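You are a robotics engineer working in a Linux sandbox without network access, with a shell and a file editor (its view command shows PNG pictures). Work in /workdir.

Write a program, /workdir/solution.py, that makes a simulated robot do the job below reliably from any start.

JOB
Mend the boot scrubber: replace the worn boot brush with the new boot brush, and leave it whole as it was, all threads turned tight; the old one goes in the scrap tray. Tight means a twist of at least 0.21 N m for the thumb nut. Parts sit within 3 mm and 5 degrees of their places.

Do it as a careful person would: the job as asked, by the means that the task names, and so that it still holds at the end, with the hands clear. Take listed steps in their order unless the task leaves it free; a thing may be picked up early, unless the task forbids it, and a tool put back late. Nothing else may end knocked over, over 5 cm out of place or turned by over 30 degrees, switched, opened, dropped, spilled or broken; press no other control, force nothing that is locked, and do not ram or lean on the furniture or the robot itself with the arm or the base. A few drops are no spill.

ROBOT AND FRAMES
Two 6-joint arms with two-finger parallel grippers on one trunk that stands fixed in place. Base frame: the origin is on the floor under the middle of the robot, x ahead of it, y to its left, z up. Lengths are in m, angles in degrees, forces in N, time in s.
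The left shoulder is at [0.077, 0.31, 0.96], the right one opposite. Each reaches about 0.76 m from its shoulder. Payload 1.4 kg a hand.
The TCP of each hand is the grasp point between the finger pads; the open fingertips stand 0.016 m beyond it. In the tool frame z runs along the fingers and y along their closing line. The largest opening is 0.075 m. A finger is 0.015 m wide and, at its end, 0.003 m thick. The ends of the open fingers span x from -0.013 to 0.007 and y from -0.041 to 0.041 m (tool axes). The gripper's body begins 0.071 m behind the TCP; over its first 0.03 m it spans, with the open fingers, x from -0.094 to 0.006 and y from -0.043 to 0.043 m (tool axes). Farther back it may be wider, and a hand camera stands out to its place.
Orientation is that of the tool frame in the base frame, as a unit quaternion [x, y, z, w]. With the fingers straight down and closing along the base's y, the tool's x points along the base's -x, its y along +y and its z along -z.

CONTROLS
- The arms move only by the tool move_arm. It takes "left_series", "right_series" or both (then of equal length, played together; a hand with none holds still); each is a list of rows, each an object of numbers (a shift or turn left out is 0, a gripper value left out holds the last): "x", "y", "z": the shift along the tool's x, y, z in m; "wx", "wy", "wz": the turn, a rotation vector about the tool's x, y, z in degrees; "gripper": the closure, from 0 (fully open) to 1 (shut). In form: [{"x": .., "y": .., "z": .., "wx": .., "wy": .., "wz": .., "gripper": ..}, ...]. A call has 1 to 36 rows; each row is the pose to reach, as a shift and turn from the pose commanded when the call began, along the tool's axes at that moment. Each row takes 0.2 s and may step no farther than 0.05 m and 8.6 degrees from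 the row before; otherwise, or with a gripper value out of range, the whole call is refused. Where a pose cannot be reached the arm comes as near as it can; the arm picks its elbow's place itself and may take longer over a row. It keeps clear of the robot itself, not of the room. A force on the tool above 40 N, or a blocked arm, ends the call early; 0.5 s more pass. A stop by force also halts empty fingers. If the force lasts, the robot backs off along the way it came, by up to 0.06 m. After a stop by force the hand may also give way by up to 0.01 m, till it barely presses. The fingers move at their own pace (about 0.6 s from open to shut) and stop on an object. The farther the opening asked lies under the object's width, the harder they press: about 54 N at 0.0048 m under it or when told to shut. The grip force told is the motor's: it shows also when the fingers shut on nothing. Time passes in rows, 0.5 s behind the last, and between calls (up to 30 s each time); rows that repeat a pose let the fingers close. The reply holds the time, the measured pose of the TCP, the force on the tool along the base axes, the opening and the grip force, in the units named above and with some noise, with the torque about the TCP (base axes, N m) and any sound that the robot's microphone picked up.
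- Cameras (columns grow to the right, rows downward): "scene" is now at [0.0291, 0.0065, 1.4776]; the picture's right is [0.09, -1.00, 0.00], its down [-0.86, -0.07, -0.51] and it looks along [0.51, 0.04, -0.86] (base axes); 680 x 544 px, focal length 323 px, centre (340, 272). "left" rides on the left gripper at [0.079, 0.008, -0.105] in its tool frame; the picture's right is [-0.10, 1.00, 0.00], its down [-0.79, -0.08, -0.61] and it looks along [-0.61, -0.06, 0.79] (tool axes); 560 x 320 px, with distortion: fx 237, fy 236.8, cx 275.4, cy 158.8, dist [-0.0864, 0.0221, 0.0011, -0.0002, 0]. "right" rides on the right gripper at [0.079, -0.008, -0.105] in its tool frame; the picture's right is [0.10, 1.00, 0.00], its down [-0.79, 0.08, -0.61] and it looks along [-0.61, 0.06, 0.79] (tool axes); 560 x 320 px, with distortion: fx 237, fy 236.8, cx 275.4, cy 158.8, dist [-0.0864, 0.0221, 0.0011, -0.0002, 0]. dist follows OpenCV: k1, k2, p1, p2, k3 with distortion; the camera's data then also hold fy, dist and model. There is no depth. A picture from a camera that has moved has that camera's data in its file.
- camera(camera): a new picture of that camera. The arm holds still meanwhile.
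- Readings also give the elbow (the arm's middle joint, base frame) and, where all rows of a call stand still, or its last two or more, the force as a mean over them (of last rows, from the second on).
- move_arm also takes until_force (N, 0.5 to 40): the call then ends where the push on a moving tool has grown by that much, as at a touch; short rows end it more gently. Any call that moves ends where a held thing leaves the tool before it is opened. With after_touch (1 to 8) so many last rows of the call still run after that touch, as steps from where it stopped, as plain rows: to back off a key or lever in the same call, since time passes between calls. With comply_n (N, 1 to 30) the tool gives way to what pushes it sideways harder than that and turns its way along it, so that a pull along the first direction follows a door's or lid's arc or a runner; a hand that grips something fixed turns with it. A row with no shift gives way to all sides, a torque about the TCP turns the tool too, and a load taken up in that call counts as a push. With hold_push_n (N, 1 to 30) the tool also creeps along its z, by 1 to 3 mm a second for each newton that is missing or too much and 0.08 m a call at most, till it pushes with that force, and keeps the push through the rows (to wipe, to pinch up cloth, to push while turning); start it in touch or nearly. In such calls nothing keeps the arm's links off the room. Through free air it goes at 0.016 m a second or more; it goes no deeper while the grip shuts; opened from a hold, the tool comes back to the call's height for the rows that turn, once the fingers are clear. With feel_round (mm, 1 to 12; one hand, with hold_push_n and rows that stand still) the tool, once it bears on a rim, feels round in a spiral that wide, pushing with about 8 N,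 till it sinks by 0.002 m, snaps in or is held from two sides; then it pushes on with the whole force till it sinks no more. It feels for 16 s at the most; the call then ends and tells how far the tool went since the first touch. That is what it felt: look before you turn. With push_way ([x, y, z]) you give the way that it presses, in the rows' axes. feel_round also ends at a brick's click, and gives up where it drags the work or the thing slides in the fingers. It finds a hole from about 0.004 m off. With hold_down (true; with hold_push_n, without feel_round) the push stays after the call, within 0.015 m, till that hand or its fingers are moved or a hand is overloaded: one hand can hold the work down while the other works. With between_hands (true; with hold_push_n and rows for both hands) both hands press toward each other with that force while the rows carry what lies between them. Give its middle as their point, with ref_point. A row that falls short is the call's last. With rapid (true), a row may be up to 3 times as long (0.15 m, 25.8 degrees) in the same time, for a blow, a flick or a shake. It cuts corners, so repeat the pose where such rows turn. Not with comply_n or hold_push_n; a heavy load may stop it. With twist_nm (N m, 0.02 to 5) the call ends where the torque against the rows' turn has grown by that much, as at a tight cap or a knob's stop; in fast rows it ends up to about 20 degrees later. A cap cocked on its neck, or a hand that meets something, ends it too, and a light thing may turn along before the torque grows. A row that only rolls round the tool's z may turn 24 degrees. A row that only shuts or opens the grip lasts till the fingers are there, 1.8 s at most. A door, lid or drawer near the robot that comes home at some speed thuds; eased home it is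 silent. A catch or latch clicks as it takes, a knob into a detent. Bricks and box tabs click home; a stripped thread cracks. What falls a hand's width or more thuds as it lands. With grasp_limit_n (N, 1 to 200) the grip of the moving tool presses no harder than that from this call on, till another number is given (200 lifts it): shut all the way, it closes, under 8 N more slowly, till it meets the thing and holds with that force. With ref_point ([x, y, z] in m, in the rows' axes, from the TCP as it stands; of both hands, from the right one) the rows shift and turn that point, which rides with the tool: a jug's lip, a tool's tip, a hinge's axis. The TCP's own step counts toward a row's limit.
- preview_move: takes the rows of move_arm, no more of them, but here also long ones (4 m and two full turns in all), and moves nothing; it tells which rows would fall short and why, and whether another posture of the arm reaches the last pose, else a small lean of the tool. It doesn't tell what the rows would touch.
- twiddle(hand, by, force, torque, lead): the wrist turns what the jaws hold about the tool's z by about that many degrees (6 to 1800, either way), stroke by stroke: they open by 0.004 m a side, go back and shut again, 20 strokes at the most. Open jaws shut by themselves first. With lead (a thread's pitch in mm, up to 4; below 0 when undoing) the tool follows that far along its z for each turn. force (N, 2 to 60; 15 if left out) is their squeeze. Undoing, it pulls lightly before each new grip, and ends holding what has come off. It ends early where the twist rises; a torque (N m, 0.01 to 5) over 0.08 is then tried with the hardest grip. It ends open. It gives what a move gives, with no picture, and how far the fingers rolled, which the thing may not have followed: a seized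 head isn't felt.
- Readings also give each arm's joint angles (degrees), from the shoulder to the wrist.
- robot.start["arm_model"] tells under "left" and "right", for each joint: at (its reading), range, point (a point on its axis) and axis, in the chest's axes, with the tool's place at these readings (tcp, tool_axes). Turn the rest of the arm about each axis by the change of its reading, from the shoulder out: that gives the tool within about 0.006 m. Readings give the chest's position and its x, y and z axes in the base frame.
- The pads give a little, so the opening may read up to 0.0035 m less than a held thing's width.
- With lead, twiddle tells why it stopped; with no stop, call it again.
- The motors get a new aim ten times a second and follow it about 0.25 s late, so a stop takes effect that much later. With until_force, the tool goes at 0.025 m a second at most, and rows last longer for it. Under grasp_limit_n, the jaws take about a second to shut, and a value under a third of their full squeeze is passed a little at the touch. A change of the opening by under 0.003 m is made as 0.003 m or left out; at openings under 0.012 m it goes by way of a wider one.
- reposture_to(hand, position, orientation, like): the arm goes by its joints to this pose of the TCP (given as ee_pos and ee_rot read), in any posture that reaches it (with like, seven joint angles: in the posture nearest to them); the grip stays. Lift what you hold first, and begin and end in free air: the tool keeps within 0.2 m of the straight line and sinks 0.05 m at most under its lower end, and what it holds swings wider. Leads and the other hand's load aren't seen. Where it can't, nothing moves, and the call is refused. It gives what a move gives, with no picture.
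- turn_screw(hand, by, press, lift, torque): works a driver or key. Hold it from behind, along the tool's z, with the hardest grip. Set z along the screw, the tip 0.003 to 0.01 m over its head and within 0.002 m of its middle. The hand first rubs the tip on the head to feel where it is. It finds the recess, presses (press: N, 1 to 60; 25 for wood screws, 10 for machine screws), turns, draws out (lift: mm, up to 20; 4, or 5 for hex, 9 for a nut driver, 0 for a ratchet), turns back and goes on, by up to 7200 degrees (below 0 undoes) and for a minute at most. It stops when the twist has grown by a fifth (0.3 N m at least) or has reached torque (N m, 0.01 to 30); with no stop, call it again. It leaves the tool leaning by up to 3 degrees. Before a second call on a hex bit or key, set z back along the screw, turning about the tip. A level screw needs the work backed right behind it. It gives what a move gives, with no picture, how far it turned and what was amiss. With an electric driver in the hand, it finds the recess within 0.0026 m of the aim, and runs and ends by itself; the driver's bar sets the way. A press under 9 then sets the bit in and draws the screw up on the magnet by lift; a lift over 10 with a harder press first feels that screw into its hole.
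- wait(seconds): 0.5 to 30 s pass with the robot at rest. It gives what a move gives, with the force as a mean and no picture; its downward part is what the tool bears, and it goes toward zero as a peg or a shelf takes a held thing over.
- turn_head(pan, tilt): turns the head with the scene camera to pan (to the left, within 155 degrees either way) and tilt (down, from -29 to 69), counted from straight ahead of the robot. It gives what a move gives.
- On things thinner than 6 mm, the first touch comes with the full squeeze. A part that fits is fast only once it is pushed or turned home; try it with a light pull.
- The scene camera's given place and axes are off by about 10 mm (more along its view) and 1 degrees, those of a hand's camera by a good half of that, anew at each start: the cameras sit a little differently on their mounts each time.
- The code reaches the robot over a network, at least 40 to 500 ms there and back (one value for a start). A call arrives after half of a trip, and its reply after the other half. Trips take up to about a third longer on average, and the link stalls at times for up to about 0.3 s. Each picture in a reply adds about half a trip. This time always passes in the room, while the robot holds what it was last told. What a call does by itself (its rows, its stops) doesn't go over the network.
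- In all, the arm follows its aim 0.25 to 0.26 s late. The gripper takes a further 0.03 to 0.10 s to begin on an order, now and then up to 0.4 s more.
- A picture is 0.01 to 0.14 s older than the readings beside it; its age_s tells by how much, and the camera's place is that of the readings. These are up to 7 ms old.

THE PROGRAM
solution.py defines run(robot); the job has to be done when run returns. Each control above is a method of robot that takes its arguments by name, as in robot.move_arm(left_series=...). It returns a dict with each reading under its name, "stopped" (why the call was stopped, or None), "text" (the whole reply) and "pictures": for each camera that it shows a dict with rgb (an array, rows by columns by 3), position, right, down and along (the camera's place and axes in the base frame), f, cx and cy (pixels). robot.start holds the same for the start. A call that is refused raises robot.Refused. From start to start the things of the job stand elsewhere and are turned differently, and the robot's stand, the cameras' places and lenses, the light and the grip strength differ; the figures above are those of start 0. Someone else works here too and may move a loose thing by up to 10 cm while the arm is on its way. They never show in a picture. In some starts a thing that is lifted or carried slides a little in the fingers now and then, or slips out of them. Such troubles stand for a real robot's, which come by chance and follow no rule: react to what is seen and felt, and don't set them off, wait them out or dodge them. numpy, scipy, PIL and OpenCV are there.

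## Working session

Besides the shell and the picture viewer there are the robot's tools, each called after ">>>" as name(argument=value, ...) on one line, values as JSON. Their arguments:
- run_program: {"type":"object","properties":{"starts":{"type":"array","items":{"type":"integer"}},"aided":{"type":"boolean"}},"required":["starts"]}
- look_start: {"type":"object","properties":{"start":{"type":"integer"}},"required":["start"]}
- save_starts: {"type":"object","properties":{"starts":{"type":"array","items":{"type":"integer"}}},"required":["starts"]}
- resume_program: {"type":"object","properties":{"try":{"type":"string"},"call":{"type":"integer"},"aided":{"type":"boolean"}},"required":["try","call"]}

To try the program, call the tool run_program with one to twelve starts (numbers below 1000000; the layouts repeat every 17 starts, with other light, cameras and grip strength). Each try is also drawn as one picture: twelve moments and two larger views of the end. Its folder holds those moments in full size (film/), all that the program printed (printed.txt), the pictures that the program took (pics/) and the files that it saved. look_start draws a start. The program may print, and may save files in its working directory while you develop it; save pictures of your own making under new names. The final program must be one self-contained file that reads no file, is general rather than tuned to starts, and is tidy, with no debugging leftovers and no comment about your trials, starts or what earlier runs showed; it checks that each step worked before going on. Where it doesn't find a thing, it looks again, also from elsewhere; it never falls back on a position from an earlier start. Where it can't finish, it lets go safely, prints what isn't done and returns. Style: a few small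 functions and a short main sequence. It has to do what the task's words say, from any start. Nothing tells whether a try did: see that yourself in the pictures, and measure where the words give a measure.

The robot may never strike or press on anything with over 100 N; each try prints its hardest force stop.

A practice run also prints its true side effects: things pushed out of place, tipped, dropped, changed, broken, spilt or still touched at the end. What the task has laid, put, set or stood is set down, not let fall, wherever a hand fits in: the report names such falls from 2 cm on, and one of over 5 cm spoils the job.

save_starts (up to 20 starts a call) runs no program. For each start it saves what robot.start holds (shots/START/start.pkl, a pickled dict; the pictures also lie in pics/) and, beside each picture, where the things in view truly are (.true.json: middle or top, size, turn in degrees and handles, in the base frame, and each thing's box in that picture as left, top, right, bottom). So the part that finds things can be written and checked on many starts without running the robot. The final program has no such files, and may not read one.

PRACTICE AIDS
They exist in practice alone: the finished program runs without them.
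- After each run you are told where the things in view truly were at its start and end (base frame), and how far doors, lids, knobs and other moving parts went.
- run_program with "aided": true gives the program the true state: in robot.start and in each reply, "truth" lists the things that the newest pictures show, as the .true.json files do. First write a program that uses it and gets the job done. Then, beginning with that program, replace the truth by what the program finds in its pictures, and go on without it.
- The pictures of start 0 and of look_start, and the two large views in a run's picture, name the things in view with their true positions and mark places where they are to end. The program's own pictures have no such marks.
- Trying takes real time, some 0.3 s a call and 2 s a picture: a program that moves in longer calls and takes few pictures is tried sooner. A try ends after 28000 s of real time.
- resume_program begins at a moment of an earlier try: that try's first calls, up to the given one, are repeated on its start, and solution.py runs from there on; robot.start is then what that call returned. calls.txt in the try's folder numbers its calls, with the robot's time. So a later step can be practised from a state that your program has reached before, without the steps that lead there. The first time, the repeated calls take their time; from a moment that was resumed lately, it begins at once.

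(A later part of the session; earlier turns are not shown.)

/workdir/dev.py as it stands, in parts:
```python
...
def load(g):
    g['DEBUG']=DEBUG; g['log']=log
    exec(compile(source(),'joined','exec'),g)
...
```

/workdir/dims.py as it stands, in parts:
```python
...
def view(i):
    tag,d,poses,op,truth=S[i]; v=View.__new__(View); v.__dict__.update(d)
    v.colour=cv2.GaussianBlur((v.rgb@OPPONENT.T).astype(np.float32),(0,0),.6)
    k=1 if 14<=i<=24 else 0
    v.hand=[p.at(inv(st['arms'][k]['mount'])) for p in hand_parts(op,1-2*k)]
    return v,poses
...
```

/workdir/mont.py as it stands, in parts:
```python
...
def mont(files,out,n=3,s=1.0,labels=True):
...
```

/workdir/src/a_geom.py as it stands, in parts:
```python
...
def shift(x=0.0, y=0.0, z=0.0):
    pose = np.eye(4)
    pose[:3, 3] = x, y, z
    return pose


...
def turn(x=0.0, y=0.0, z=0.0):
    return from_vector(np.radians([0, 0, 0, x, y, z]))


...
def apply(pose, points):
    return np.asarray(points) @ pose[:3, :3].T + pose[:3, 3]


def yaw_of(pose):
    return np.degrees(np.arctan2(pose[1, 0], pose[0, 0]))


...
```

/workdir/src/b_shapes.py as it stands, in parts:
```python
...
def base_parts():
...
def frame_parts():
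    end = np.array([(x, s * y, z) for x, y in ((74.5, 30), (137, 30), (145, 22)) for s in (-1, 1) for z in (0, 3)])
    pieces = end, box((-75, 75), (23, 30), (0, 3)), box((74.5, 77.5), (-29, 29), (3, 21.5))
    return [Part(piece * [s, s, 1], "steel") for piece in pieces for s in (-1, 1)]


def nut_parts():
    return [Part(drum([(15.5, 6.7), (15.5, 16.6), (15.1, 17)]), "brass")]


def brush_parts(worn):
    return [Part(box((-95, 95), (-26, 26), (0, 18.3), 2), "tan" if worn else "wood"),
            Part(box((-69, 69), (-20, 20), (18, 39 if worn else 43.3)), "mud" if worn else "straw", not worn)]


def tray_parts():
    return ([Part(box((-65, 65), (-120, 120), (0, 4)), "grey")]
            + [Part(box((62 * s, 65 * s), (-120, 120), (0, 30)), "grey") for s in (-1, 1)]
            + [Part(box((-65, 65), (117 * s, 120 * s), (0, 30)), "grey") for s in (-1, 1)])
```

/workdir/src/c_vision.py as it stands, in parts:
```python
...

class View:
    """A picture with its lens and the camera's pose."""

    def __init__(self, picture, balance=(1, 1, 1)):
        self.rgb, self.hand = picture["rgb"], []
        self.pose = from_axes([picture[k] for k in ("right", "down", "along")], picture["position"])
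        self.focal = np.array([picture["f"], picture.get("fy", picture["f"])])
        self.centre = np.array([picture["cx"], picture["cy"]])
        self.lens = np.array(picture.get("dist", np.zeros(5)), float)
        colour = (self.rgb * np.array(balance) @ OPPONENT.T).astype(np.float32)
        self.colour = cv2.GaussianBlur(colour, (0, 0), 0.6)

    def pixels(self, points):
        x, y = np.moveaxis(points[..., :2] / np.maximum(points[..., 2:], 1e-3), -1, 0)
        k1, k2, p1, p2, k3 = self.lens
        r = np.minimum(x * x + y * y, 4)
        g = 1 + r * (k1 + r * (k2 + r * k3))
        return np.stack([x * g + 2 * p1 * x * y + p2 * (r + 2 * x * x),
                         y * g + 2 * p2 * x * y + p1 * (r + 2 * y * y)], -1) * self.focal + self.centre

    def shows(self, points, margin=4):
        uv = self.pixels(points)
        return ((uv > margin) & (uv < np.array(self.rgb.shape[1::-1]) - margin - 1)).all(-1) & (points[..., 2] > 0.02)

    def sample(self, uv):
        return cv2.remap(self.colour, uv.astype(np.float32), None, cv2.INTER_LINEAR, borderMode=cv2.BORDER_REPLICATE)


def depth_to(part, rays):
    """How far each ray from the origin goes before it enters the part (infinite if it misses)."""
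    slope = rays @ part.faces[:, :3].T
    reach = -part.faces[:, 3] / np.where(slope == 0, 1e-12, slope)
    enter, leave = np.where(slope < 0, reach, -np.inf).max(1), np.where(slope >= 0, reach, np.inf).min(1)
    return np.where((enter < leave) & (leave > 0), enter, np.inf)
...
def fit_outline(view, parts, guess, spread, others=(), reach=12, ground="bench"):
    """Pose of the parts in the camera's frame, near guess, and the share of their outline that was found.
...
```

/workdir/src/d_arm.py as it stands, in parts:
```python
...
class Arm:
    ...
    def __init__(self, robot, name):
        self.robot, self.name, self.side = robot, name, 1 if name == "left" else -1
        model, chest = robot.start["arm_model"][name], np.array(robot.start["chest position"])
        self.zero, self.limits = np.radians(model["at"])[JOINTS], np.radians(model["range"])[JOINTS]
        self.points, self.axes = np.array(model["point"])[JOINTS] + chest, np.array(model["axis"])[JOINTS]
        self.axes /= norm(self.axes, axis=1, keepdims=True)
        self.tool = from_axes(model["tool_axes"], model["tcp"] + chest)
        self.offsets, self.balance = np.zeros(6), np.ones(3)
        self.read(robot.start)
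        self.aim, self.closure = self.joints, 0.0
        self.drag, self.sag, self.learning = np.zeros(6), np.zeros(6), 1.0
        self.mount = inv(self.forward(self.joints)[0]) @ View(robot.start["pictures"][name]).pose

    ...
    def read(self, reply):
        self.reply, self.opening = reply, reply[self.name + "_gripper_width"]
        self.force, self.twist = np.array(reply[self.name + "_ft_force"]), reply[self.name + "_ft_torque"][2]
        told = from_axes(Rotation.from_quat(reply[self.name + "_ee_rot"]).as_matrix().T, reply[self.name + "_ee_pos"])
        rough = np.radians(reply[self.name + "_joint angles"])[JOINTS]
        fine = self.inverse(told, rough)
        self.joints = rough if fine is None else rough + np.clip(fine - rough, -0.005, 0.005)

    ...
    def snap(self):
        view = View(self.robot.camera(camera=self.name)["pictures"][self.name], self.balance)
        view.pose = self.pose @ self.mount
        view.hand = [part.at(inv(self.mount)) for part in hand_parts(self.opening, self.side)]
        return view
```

View /workdir/tmp/m.png

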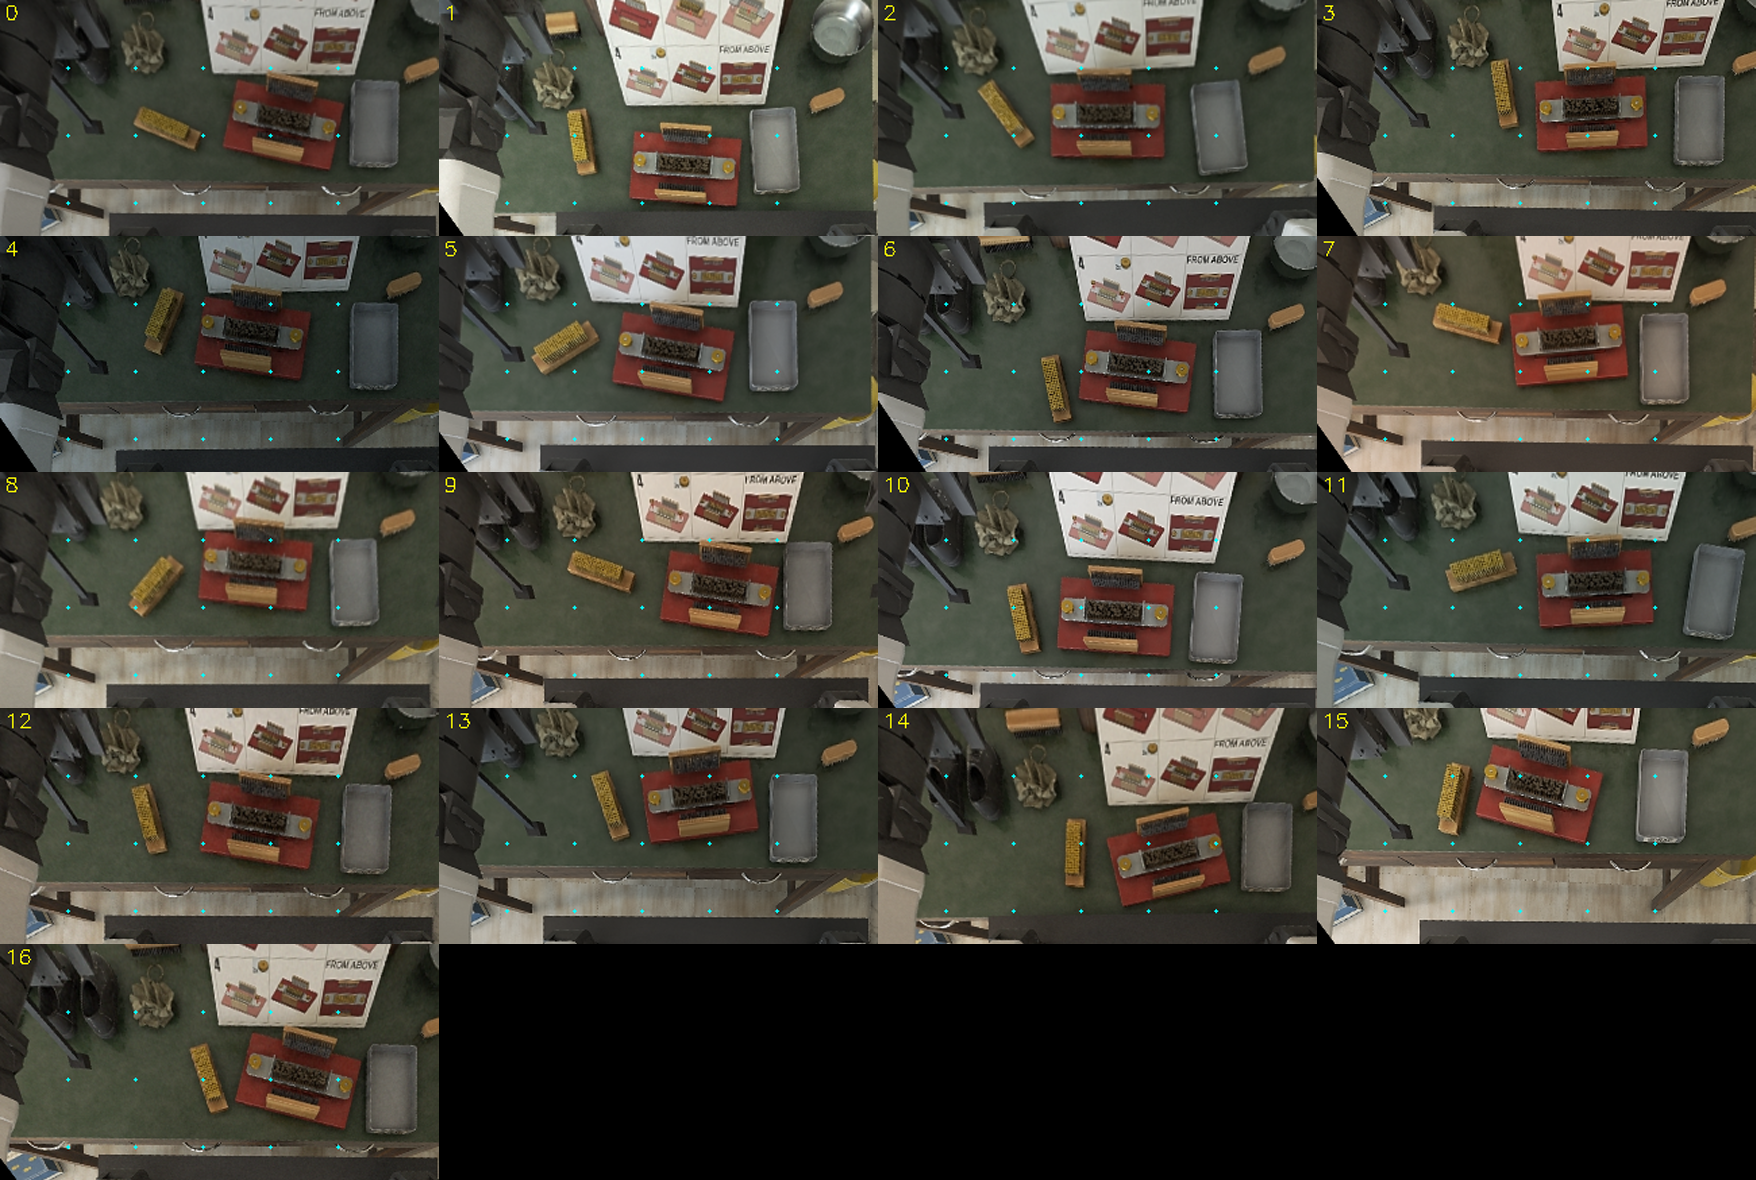

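```bash
cd /workdir && grep -h mount runs/01[56]_start*/dbg.txt | awk 'NR%3==0{printf "%.2f ", $2}'; echo; python - <<'E'
s=open('src/c_vision.py').read()
s=s.replace("def __init__(self, picture, balance=(1, 1, 1)):","def __init__(self, picture):")
s=s.replace("""        colour = (self.rgb * np.array(balance) @ OPPONENT.T).astype(np.float32)
        self.colour = cv2.GaussianBlur(colour, (0, 0), 0.6)
""","""        self.colour = cv2.GaussianBlur((self.rgb @ OPPONENT.T).astype(np.float32), (0, 0), 0.6)
""")
s=s.replace('''borderMode=cv2.BORDER_REPLICATE)
''','''borderMode=cv2.BORDER_REPLICATE)

    def from_above(self, middle, cells):
        """The picture as a map of the plane through middle, so many cells to each side; and what it covers."""
        x, y = np.mgrid[-cells:cells + 1, -cells:cells + 1][::-1] * CELL
        points = apply(inv(self.pose) @ middle, np.stack([x, y, 0 * x], -1))
        return self.sample(self.pixels(points)), self.shows(points)
''',1)
s=s.replace('''class View:''','''CELL = 0.003  # the grain of maps of the bench


class View:''',1)
s=s.rstrip()+'''


def plan_of(parts):
    """A map of the parts with a rim of bare bench."""
    half = (abs(np.vstack([part.corners for part in parts])[:, :2]).max(0) / CELL).astype(int) + 4
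    plan = np.full((*(2 * half[::-1] + 1), 3), OPPONENT @ COLOURS["bench"], np.float32)
    for part in sorted(parts, key=lambda part: part.corners[:, 2].max()):
        rim = cv2.convexHull(np.int32(np.round(part.corners[:, :2] / CELL + half)))
        cv2.fillConvexPoly(plan, rim, part.colour.tolist())
    return cv2.GaussianBlur(plan, (0, 0), 1)


def likely_places(view, parts, middle, radius, count=6):
    """Level poses within radius of middle where the picture is most like the parts, the best first."""
    plan, height = plan_of(parts), np.mean([part.corners[:, 2].max() for part in parts])
    contrast, found = np.sum((plan - plan.mean((0, 1))) ** 2), []
    for yaw in range(0, 180 if plan.shape[0] != plan.shape[1] else 1, 6):
        seen = view.from_above(middle @ turn(z=yaw) @ shift(z=height), int(radius / CELL) + max(plan.shape) // 2)[0]
        likeness, strength = (cv2.matchTemplate(seen, plan, way) for way in (cv2.TM_CCOEFF_NORMED, cv2.TM_CCOEFF))
        score = likeness * np.clip(strength / contrast / 0.5, 0, 1)
        for cell in np.argwhere((score == cv2.dilate(score, np.ones((9, 9)))) & (score > 0.2)):
            x, y = (cell - np.array(score.shape) // 2)[::-1] * CELL
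            if np.hypot(x, y) < radius:
                found.append((score[tuple(cell)], middle @ turn(z=yaw) @ shift(x, y)))
    places = []
    for score, pose in sorted(found, key=lambda f: -f[0]):
        if len(places) < count and all(gap(pose, other)[0] > 0.025 for _, other in places):
            places.append((score, pose))
    return places


'''
open('src/c_vision.py','w').write(s)
s=open('src/d_arm.py').read()
s=s.replace("self.offsets, self.balance = np.zeros(6), np.ones(3)","self.offsets = np.zeros(6)").replace("[self.name], self.balance)","[self.name])")
open('src/d_arm.py','w').write(s)
E
cat > det.py <<'E'
import sys; sys.path.insert(0,'/workdir')
import pickle,glob,numpy as np,dev,cv2,mont,time
dev.load(globals()); dev.SAVE[0]=False
np.set_printoptions(precision=2,suppress=True,linewidth=200)
scr=base_parts()+[p.at(shift(z=.037)) for p in frame_parts()]+[p.at(shift(z=.019)) for p in brush_parts(True)]+[p.at(shift(s*.125,0,.04)) for s in(-1,1) for p in nut_parts()]
K={'scrubber base':scr,'new boot brush':brush_parts(False),'scrap tray':tray_parts()}
for i in range(17,34):
    S=pickle.load(open(glob.glob('runs/01[56]_start%d/S.pkl'%i)[0],'rb')); v=View(S['scene']); T={t['name']:t for t in S['truth']}
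    o=''
    for k,parts in K.items():
        t0=time.time(); R=[]
        for sc,p in likely_places(v,parts,shift(.42,.05,.78),.5,3):
            M,sh=fit_outline(v,parts,inv(v.pose)@p,(15,15,3,.5,.5,5),(),8); q=v.pose@M
            R.append('%.2f/%.2f(%d,%d)'%(sc,sh,np.hypot(*(q[:2,3]-T[k]['centre'][:2]))*1000,(yaw_of(q)-T[k]['yaw']+90)%180-90))
        o+=' '.join(R[:2])+' | '
    print(i,o,round(time.time()-t0,1))
E
python det.py
```

```text
0.92 0.94 0.93 0.93 0.93 0.90 0.95 0.95 0.37 0.95 0.95 0.95 0.93 0.94 0.96 0.93 0.93 0.93 0.94 0.93 0.94 0.92 0.93 0.94 0.89 0.93 0.93 0.94 0.91 0.93 0.93 0.93 0.95 0.95 
17 0.33/0.94(14,0) | 0.69/0.69(10,0) 0.48/0.44(337,9) | 0.78/0.91(16,0) 0.34/0.44(487,10) |  1.5
18 0.56/0.95(13,0) | 0.76/0.49(29,1) 0.24/0.31(354,76) | 0.71/0.77(11,0) 0.40/0.48(483,-13) |  1.5
19 0.43/0.92(30,0) | 0.83/0.86(29,1) 0.45/0.41(292,54) | 0.55/0.96(44,0) 0.48/0.96(44,0) |  1.5
20 0.38/0.93(27,0) | 0.75/0.70(30,0) 0.50/0.28(312,82) | 0.60/0.96(29,-1) 0.31/0.33(421,5) |  1.4
21  | 0.38/0.57(29,0) 0.35/0.26(299,-76) | 0.78/0.77(9,0) 0.33/0.51(515,12) |  1.5
22 0.41/0.96(5,0) | 0.72/0.74(14,0) 0.46/0.25(301,-43) | 0.68/0.98(6,0) 0.34/0.37(363,82) |  1.4
23 0.40/0.97(10,0) | 0.74/0.53(9,0) 0.39/0.22(235,78) | 0.75/0.94(11,0) 0.34/0.46(474,10) |  1.4
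24 0.43/0.89(11,0) | 0.62/0.23(322,19) 0.56/0.69(25,-1) | 0.58/0.98(10,-1) 0.32/0.50(479,7) |  1.6
25 0.31/0.88(10,0) | 0.65/0.71(10,0) 0.55/0.47(282,-56) | 0.77/0.89(12,0) 0.34/0.26(492,-80) |  1.6
26 0.35/0.97(16,0) | 0.54/0.44(343,8) 0.51/0.67(17,0) | 0.68/0.91(17,0) 0.30/0.44(514,11) |  1.6
27 0.54/0.95(7,0) | 0.75/0.57(9,0) 0.34/0.32(263,72) | 0.68/0.94(9,-1) 0.31/0.44(476,16) |  1.6
28 0.39/0.83(12,-1) | 0.58/0.67(25,-1) 0.52/0.44(343,-17) | 0.52/0.99(18,-1) 0.42/0.93(18,-1) |  1.6
29 0.35/0.95(8,0) | 0.68/0.66(10,0) 0.47/0.46(311,65) | 0.63/0.94(8,0) 0.32/0.28(529,-76) |  1.6
30 0.32/0.90(9,0) | 0.74/0.79(10,0) 0.44/0.36(268,78) | 0.74/0.93(9,0) 0.32/0.54(535,12) |  1.5
31 0.50/0.98(13,0) | 0.83/0.74(11,1) 0.40/0.22(392,-80) | 0.52/0.96(19,0) 0.32/0.35(481,9) |  1.5
32 0.39/0.95(6,0) | 0.62/0.51(221,87) 0.60/0.62(5,0) | 0.59/0.99(12,-1) 0.55/0.99(12,-1) |  1.6
33 0.42/0.96(7,0) | 0.86/0.79(10,0) 0.51/0.25(242,57) | 0.57/0.99(7,0) 0.29/0.43(542,8) |  1.6
```

```bash
cd /workdir && cat > bal.py <<'E'
import sys; sys.path.insert(0,'/workdir')
import pickle,glob,numpy as np,dev,cv2,mont,time
dev.load(globals()); dev.SAVE[0]=False
np.set_printoptions(precision=2,suppress=True,linewidth=200)
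def mk(d):
    v=View.__new__(View); v.__dict__.update(d); return v
ims=[];A={k:[] for k in('scene','left','right')}
for i in range(17,34):
    S=pickle.load(open(glob.glob('runs/01[56]_start%d/S.pkl'%i)[0],'rb'))
    for k in A:
        v=View(S['scene']) if k=='scene' else mk(S[k]); w=v.rgb if k=='scene' else S[k+'0']['rgb']
        white=np.percentile(w.reshape(-1,3),88,axis=0)
        px=v.rgb.reshape(-1,3).astype(float); g=px*190/white
        red=px[(g[:,0]>1.7*g[:,1])&(g[:,0]>70)&(g[:,2]>.7*g[:,1])]; ben=px[(g[:,1]>g[:,0]*1.06)&(g[:,1]>g[:,2]*1.06)&(g[:,1]<140)]
        A[k].append(np.r_[white,np.median(red,0),np.median(ben,0)])
    if i in(17,21,24,32): ims+=[S['left0']['rgb'][:,:,::-1],S['right0']['rgb'][:,:,::-1],S['left']['rgb'][:,:,::-1],S['right']['rgb'][:,:,::-1]]
for k,a in A.items():
    a=np.array(a); print(k,np.nanmean(a,0),'\n',np.nanstd(a,0)/np.nanmean(a,0)); b=a[:,3:]*np.tile(190/a[:,:3],2); print(np.nanmean(b,0),np.nanstd(b,0)/np.nanmean(b,0))
mont.mont(ims,'tmp/m.png',4,.7)
E
python bal.py 2>/dev/null
```

```text
scene [186.41 183.12 172.47  99.35  44.59  37.35  59.47  64.47  50.65] 
 [0.12 0.11 0.1  0.13 0.13 0.13 0.15 0.12 0.12]
[101.28  46.26  41.16  60.49  66.91  55.86] [0.06 0.07 0.09 0.07 0.07 0.08]
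left [207.47 206.88 196.82 101.12  44.06  36.41  63.12  69.53  55.12] 
 [0.07 0.07 0.09 0.09 0.13 0.15 0.13 0.14 0.16]
[92.82 40.47 35.12 57.91 63.91 53.21] [0.08 0.1  0.11 0.12 0.12 0.14]
right [195.47 195.65 185.82  97.29  45.06  38.29  53.47  58.88  46.06] 
 [0.1  0.1  0.11 0.12 0.13 0.15 0.15 0.14 0.15]
[94.62 43.7  39.06 51.95 57.2  47.07] [0.07 0.08 0.08 0.11 0.11 0.11]
```

View /workdir/tmp/m.png

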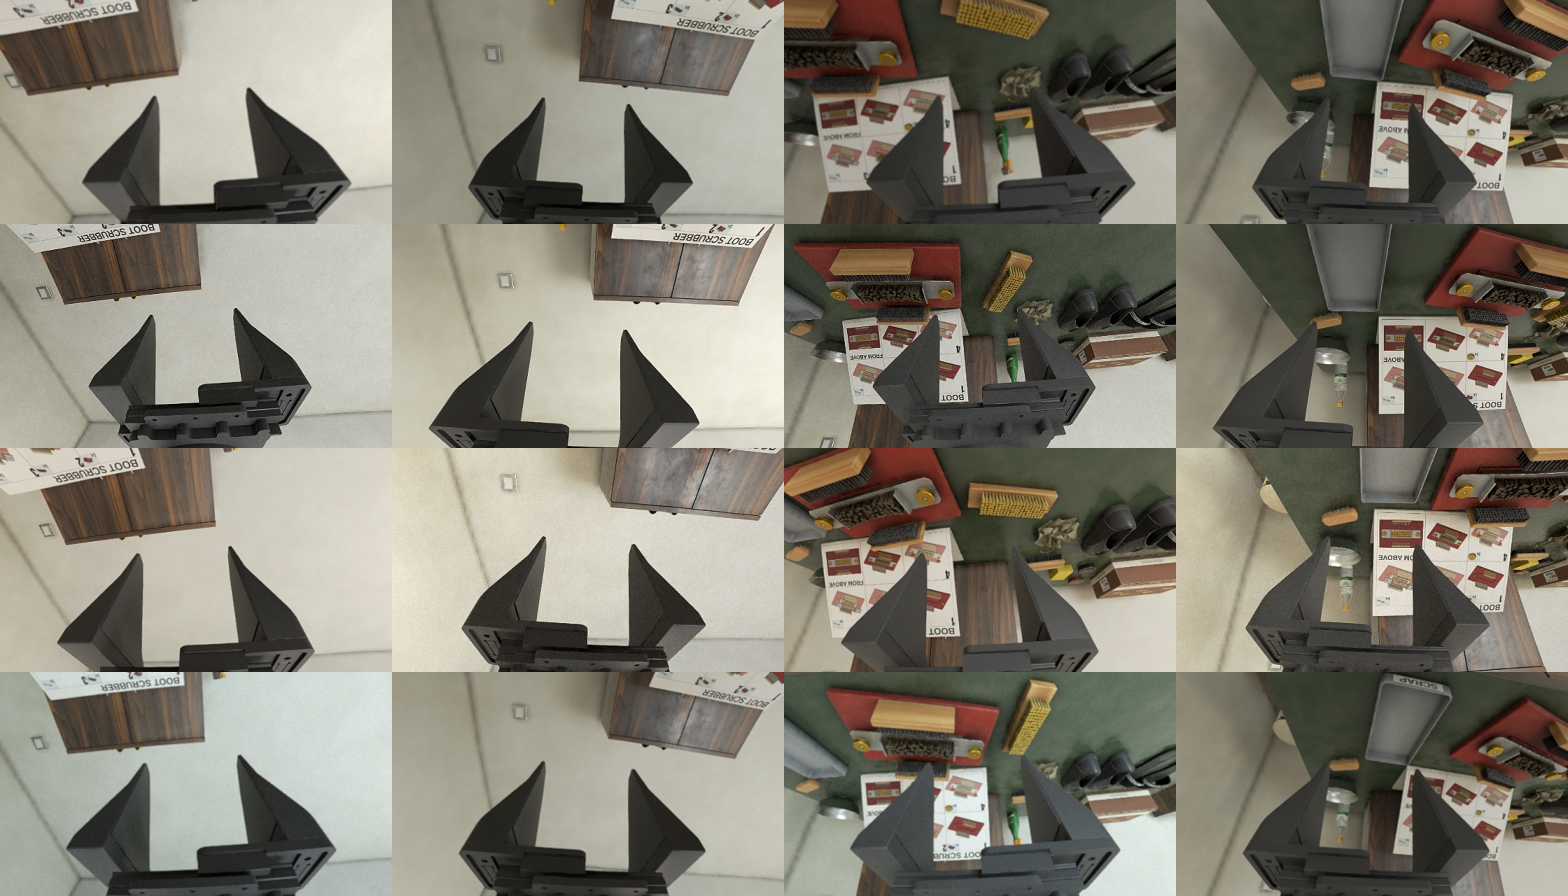

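```bash
cd /workdir && sed -i 's/strength \/ contrast \/ 0.5/strength \/ contrast \/ 0.25/' src/c_vision.py && cat > t6.py <<'E'
from dims import *
ims=[]
for i in(22,23,24):
    v,P=view(i); M,sh=fit_outline(v,base_parts(),inv(v.pose)@P[0],(5,5,3,1,1,2),v.hand,8); print(sh)
    k=4; im=cv2.resize(v.rgb[:,:,::-1],None,fx=k,fy=k,interpolation=cv2.INTER_CUBIC)
    for (a,b,z,c) in((96.5,27.5,24,(0,255,0)),(99.5,30.5,24,(255,255,0)),(96.5,27.5,18.3,(0,255,255))):
        for p in v.pixels(apply(M,np.array([(a*x,b*y,z) for x in(-1,-.5,0,.5,1) for y in(-1,1)])/1000)): cv2.circle(im,tuple(((p+.5)*k-.5).astype(int)),2,c,-1)
    ims.append(im)
cv2.imwrite('tmp/m.png',np.vstack([ims[0][30:480,780:2080],np.hstack([ims[2][400:800,850:1400],ims[1][100:500,700:1450]])]))
E
python t6.py
cat > t7.py <<'E'
import sys; sys.path.insert(0,'/workdir')
import pickle,glob,numpy as np,dev,cv2,mont,time
dev.load(globals()); dev.SAVE[0]=False
ims=[]
for i in range(17,34):
    S=pickle.load(open(glob.glob('runs/01[56]_start%d/S.pkl'%i)[0],'rb')); v=View(S['scene']); T={t['name']:t for t in S['truth']}
    mid=shift(T['scrubber base']['centre'][0],.2,.78)@turn(z=-90)
    seen,cov=v.from_above(mid,180); seen=cv2.GaussianBlur(seen,(0,0),1)
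    shade=np.dstack([seen[...,:2]/(seen[...,2:]+1)/.15,np.log(seen[...,2]+1)/.5])
    ref=np.median(shade[150:210].reshape(-1,3),0)
    ref=np.median(shade[norm(shade-ref,axis=2)<1],0)
    rough=cv2.morphologyEx(shade,cv2.MORPH_GRADIENT,np.ones((3,3)))
    free=cov&(norm(shade-ref,axis=2)<1)&(norm(rough,axis=2)<.5)
    im=np.clip(seen@inv(OPPONENT).T*1.3,0,255).astype(np.uint8)[...,::-1].copy(); im[free,0]=200
    ims.append(im[::-1][80:280])
mont.mont(ims,'tmp/m2.png',4,1)
E
python t7.py
```

```text
0.8505747126436781
0.7803921568627451
0.6011904761904762
```

View /workdir/tmp/m.png

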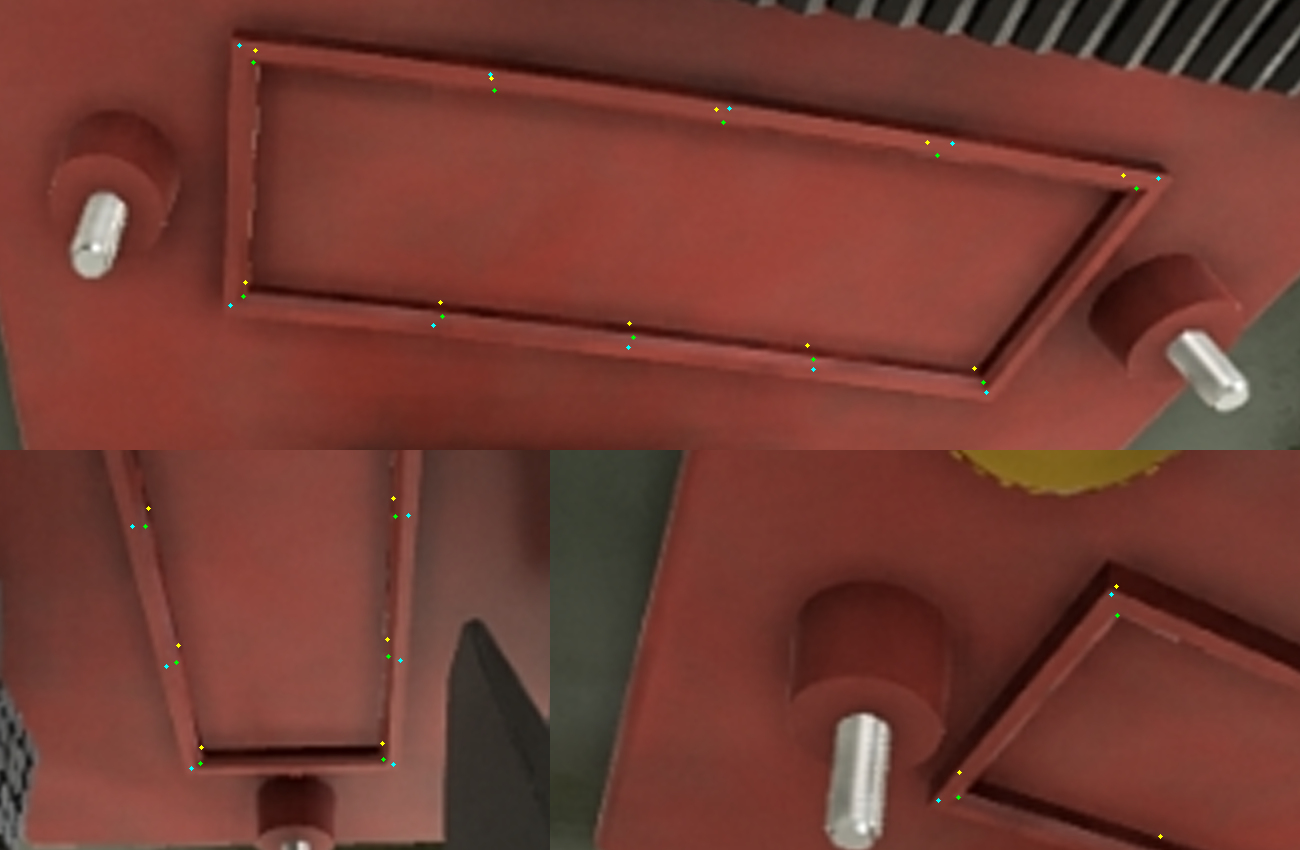

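View /workdir/tmp/m2.png

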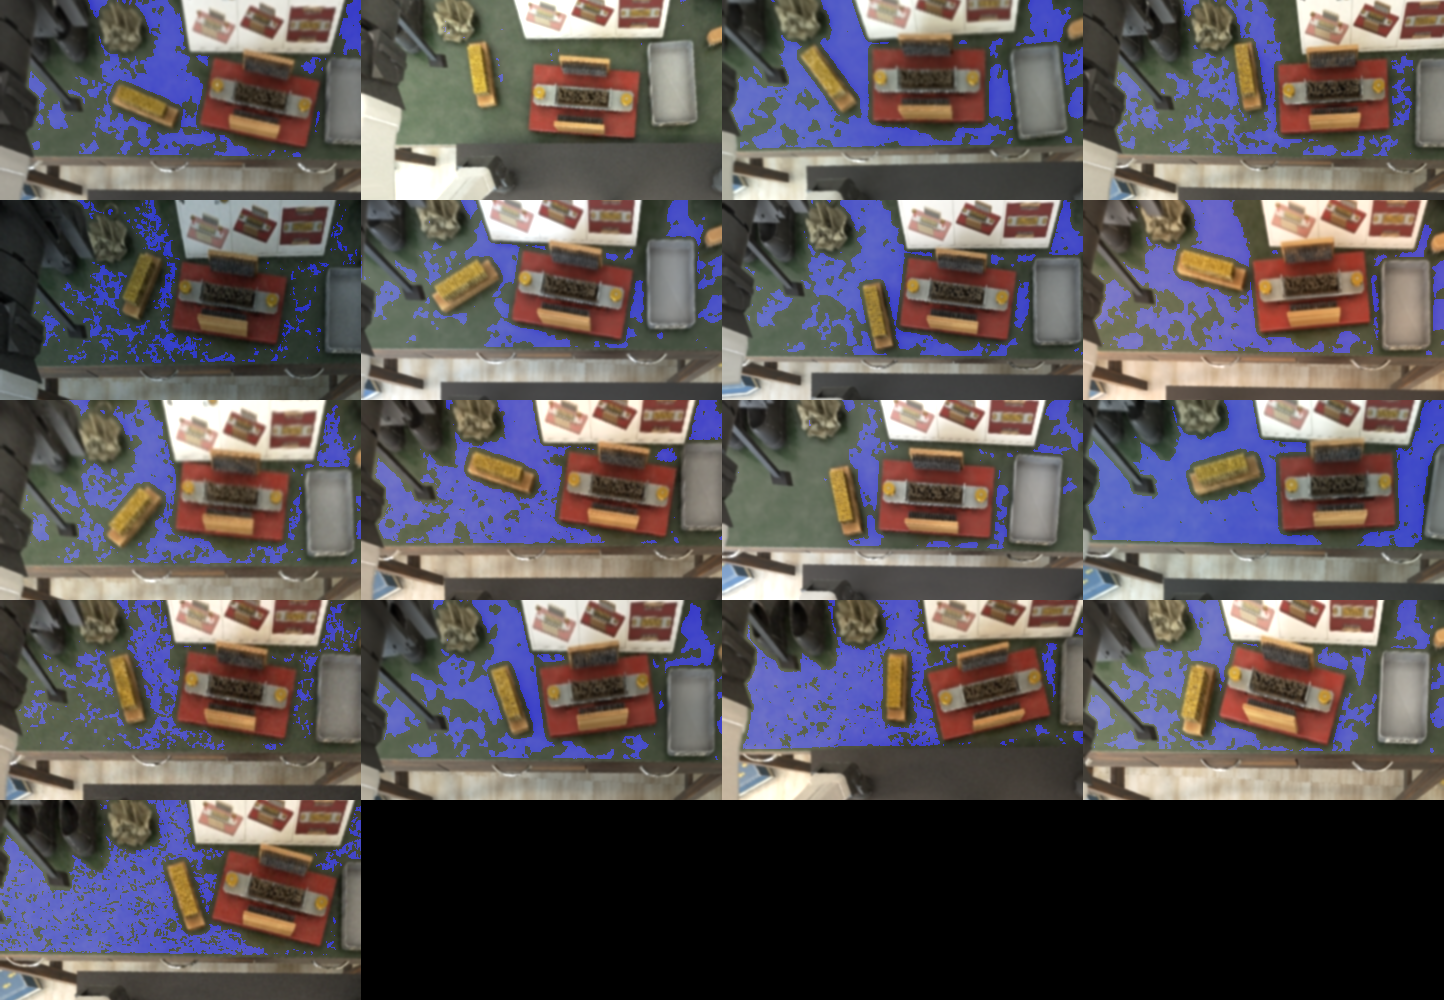

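```bash
cd /workdir && python - <<'E'
s=open('t7.py').read()
a=s.index('    seen,cov'); b=s.index('    im=np.clip')
s=s[:a]+'''    seen,cov=v.from_above(mid,180)
    rgb=seen@inv(OPPONENT).T/np.percentile(v.rgb,88,axis=(0,1))
    tone=cv2.GaussianBlur(np.log(np.maximum(rgb,.01)),(0,0),1.5)
    green=cov&(tone@[-.5,1,-.5]>.06)
    light=tone.mean(2)
    rough=cv2.morphologyEx(light,cv2.MORPH_GRADIENT,np.ones((3,3)))
    free=green&(abs(tone-np.median(tone[green],0)).max(2)<.4)&(rough<.13)
    free=cv2.medianBlur(free.astype(np.uint8),3)>0
'''+s[b:]
open('t7.py','w').write(s)
E
python t7.py
```

```text
(no output)
```

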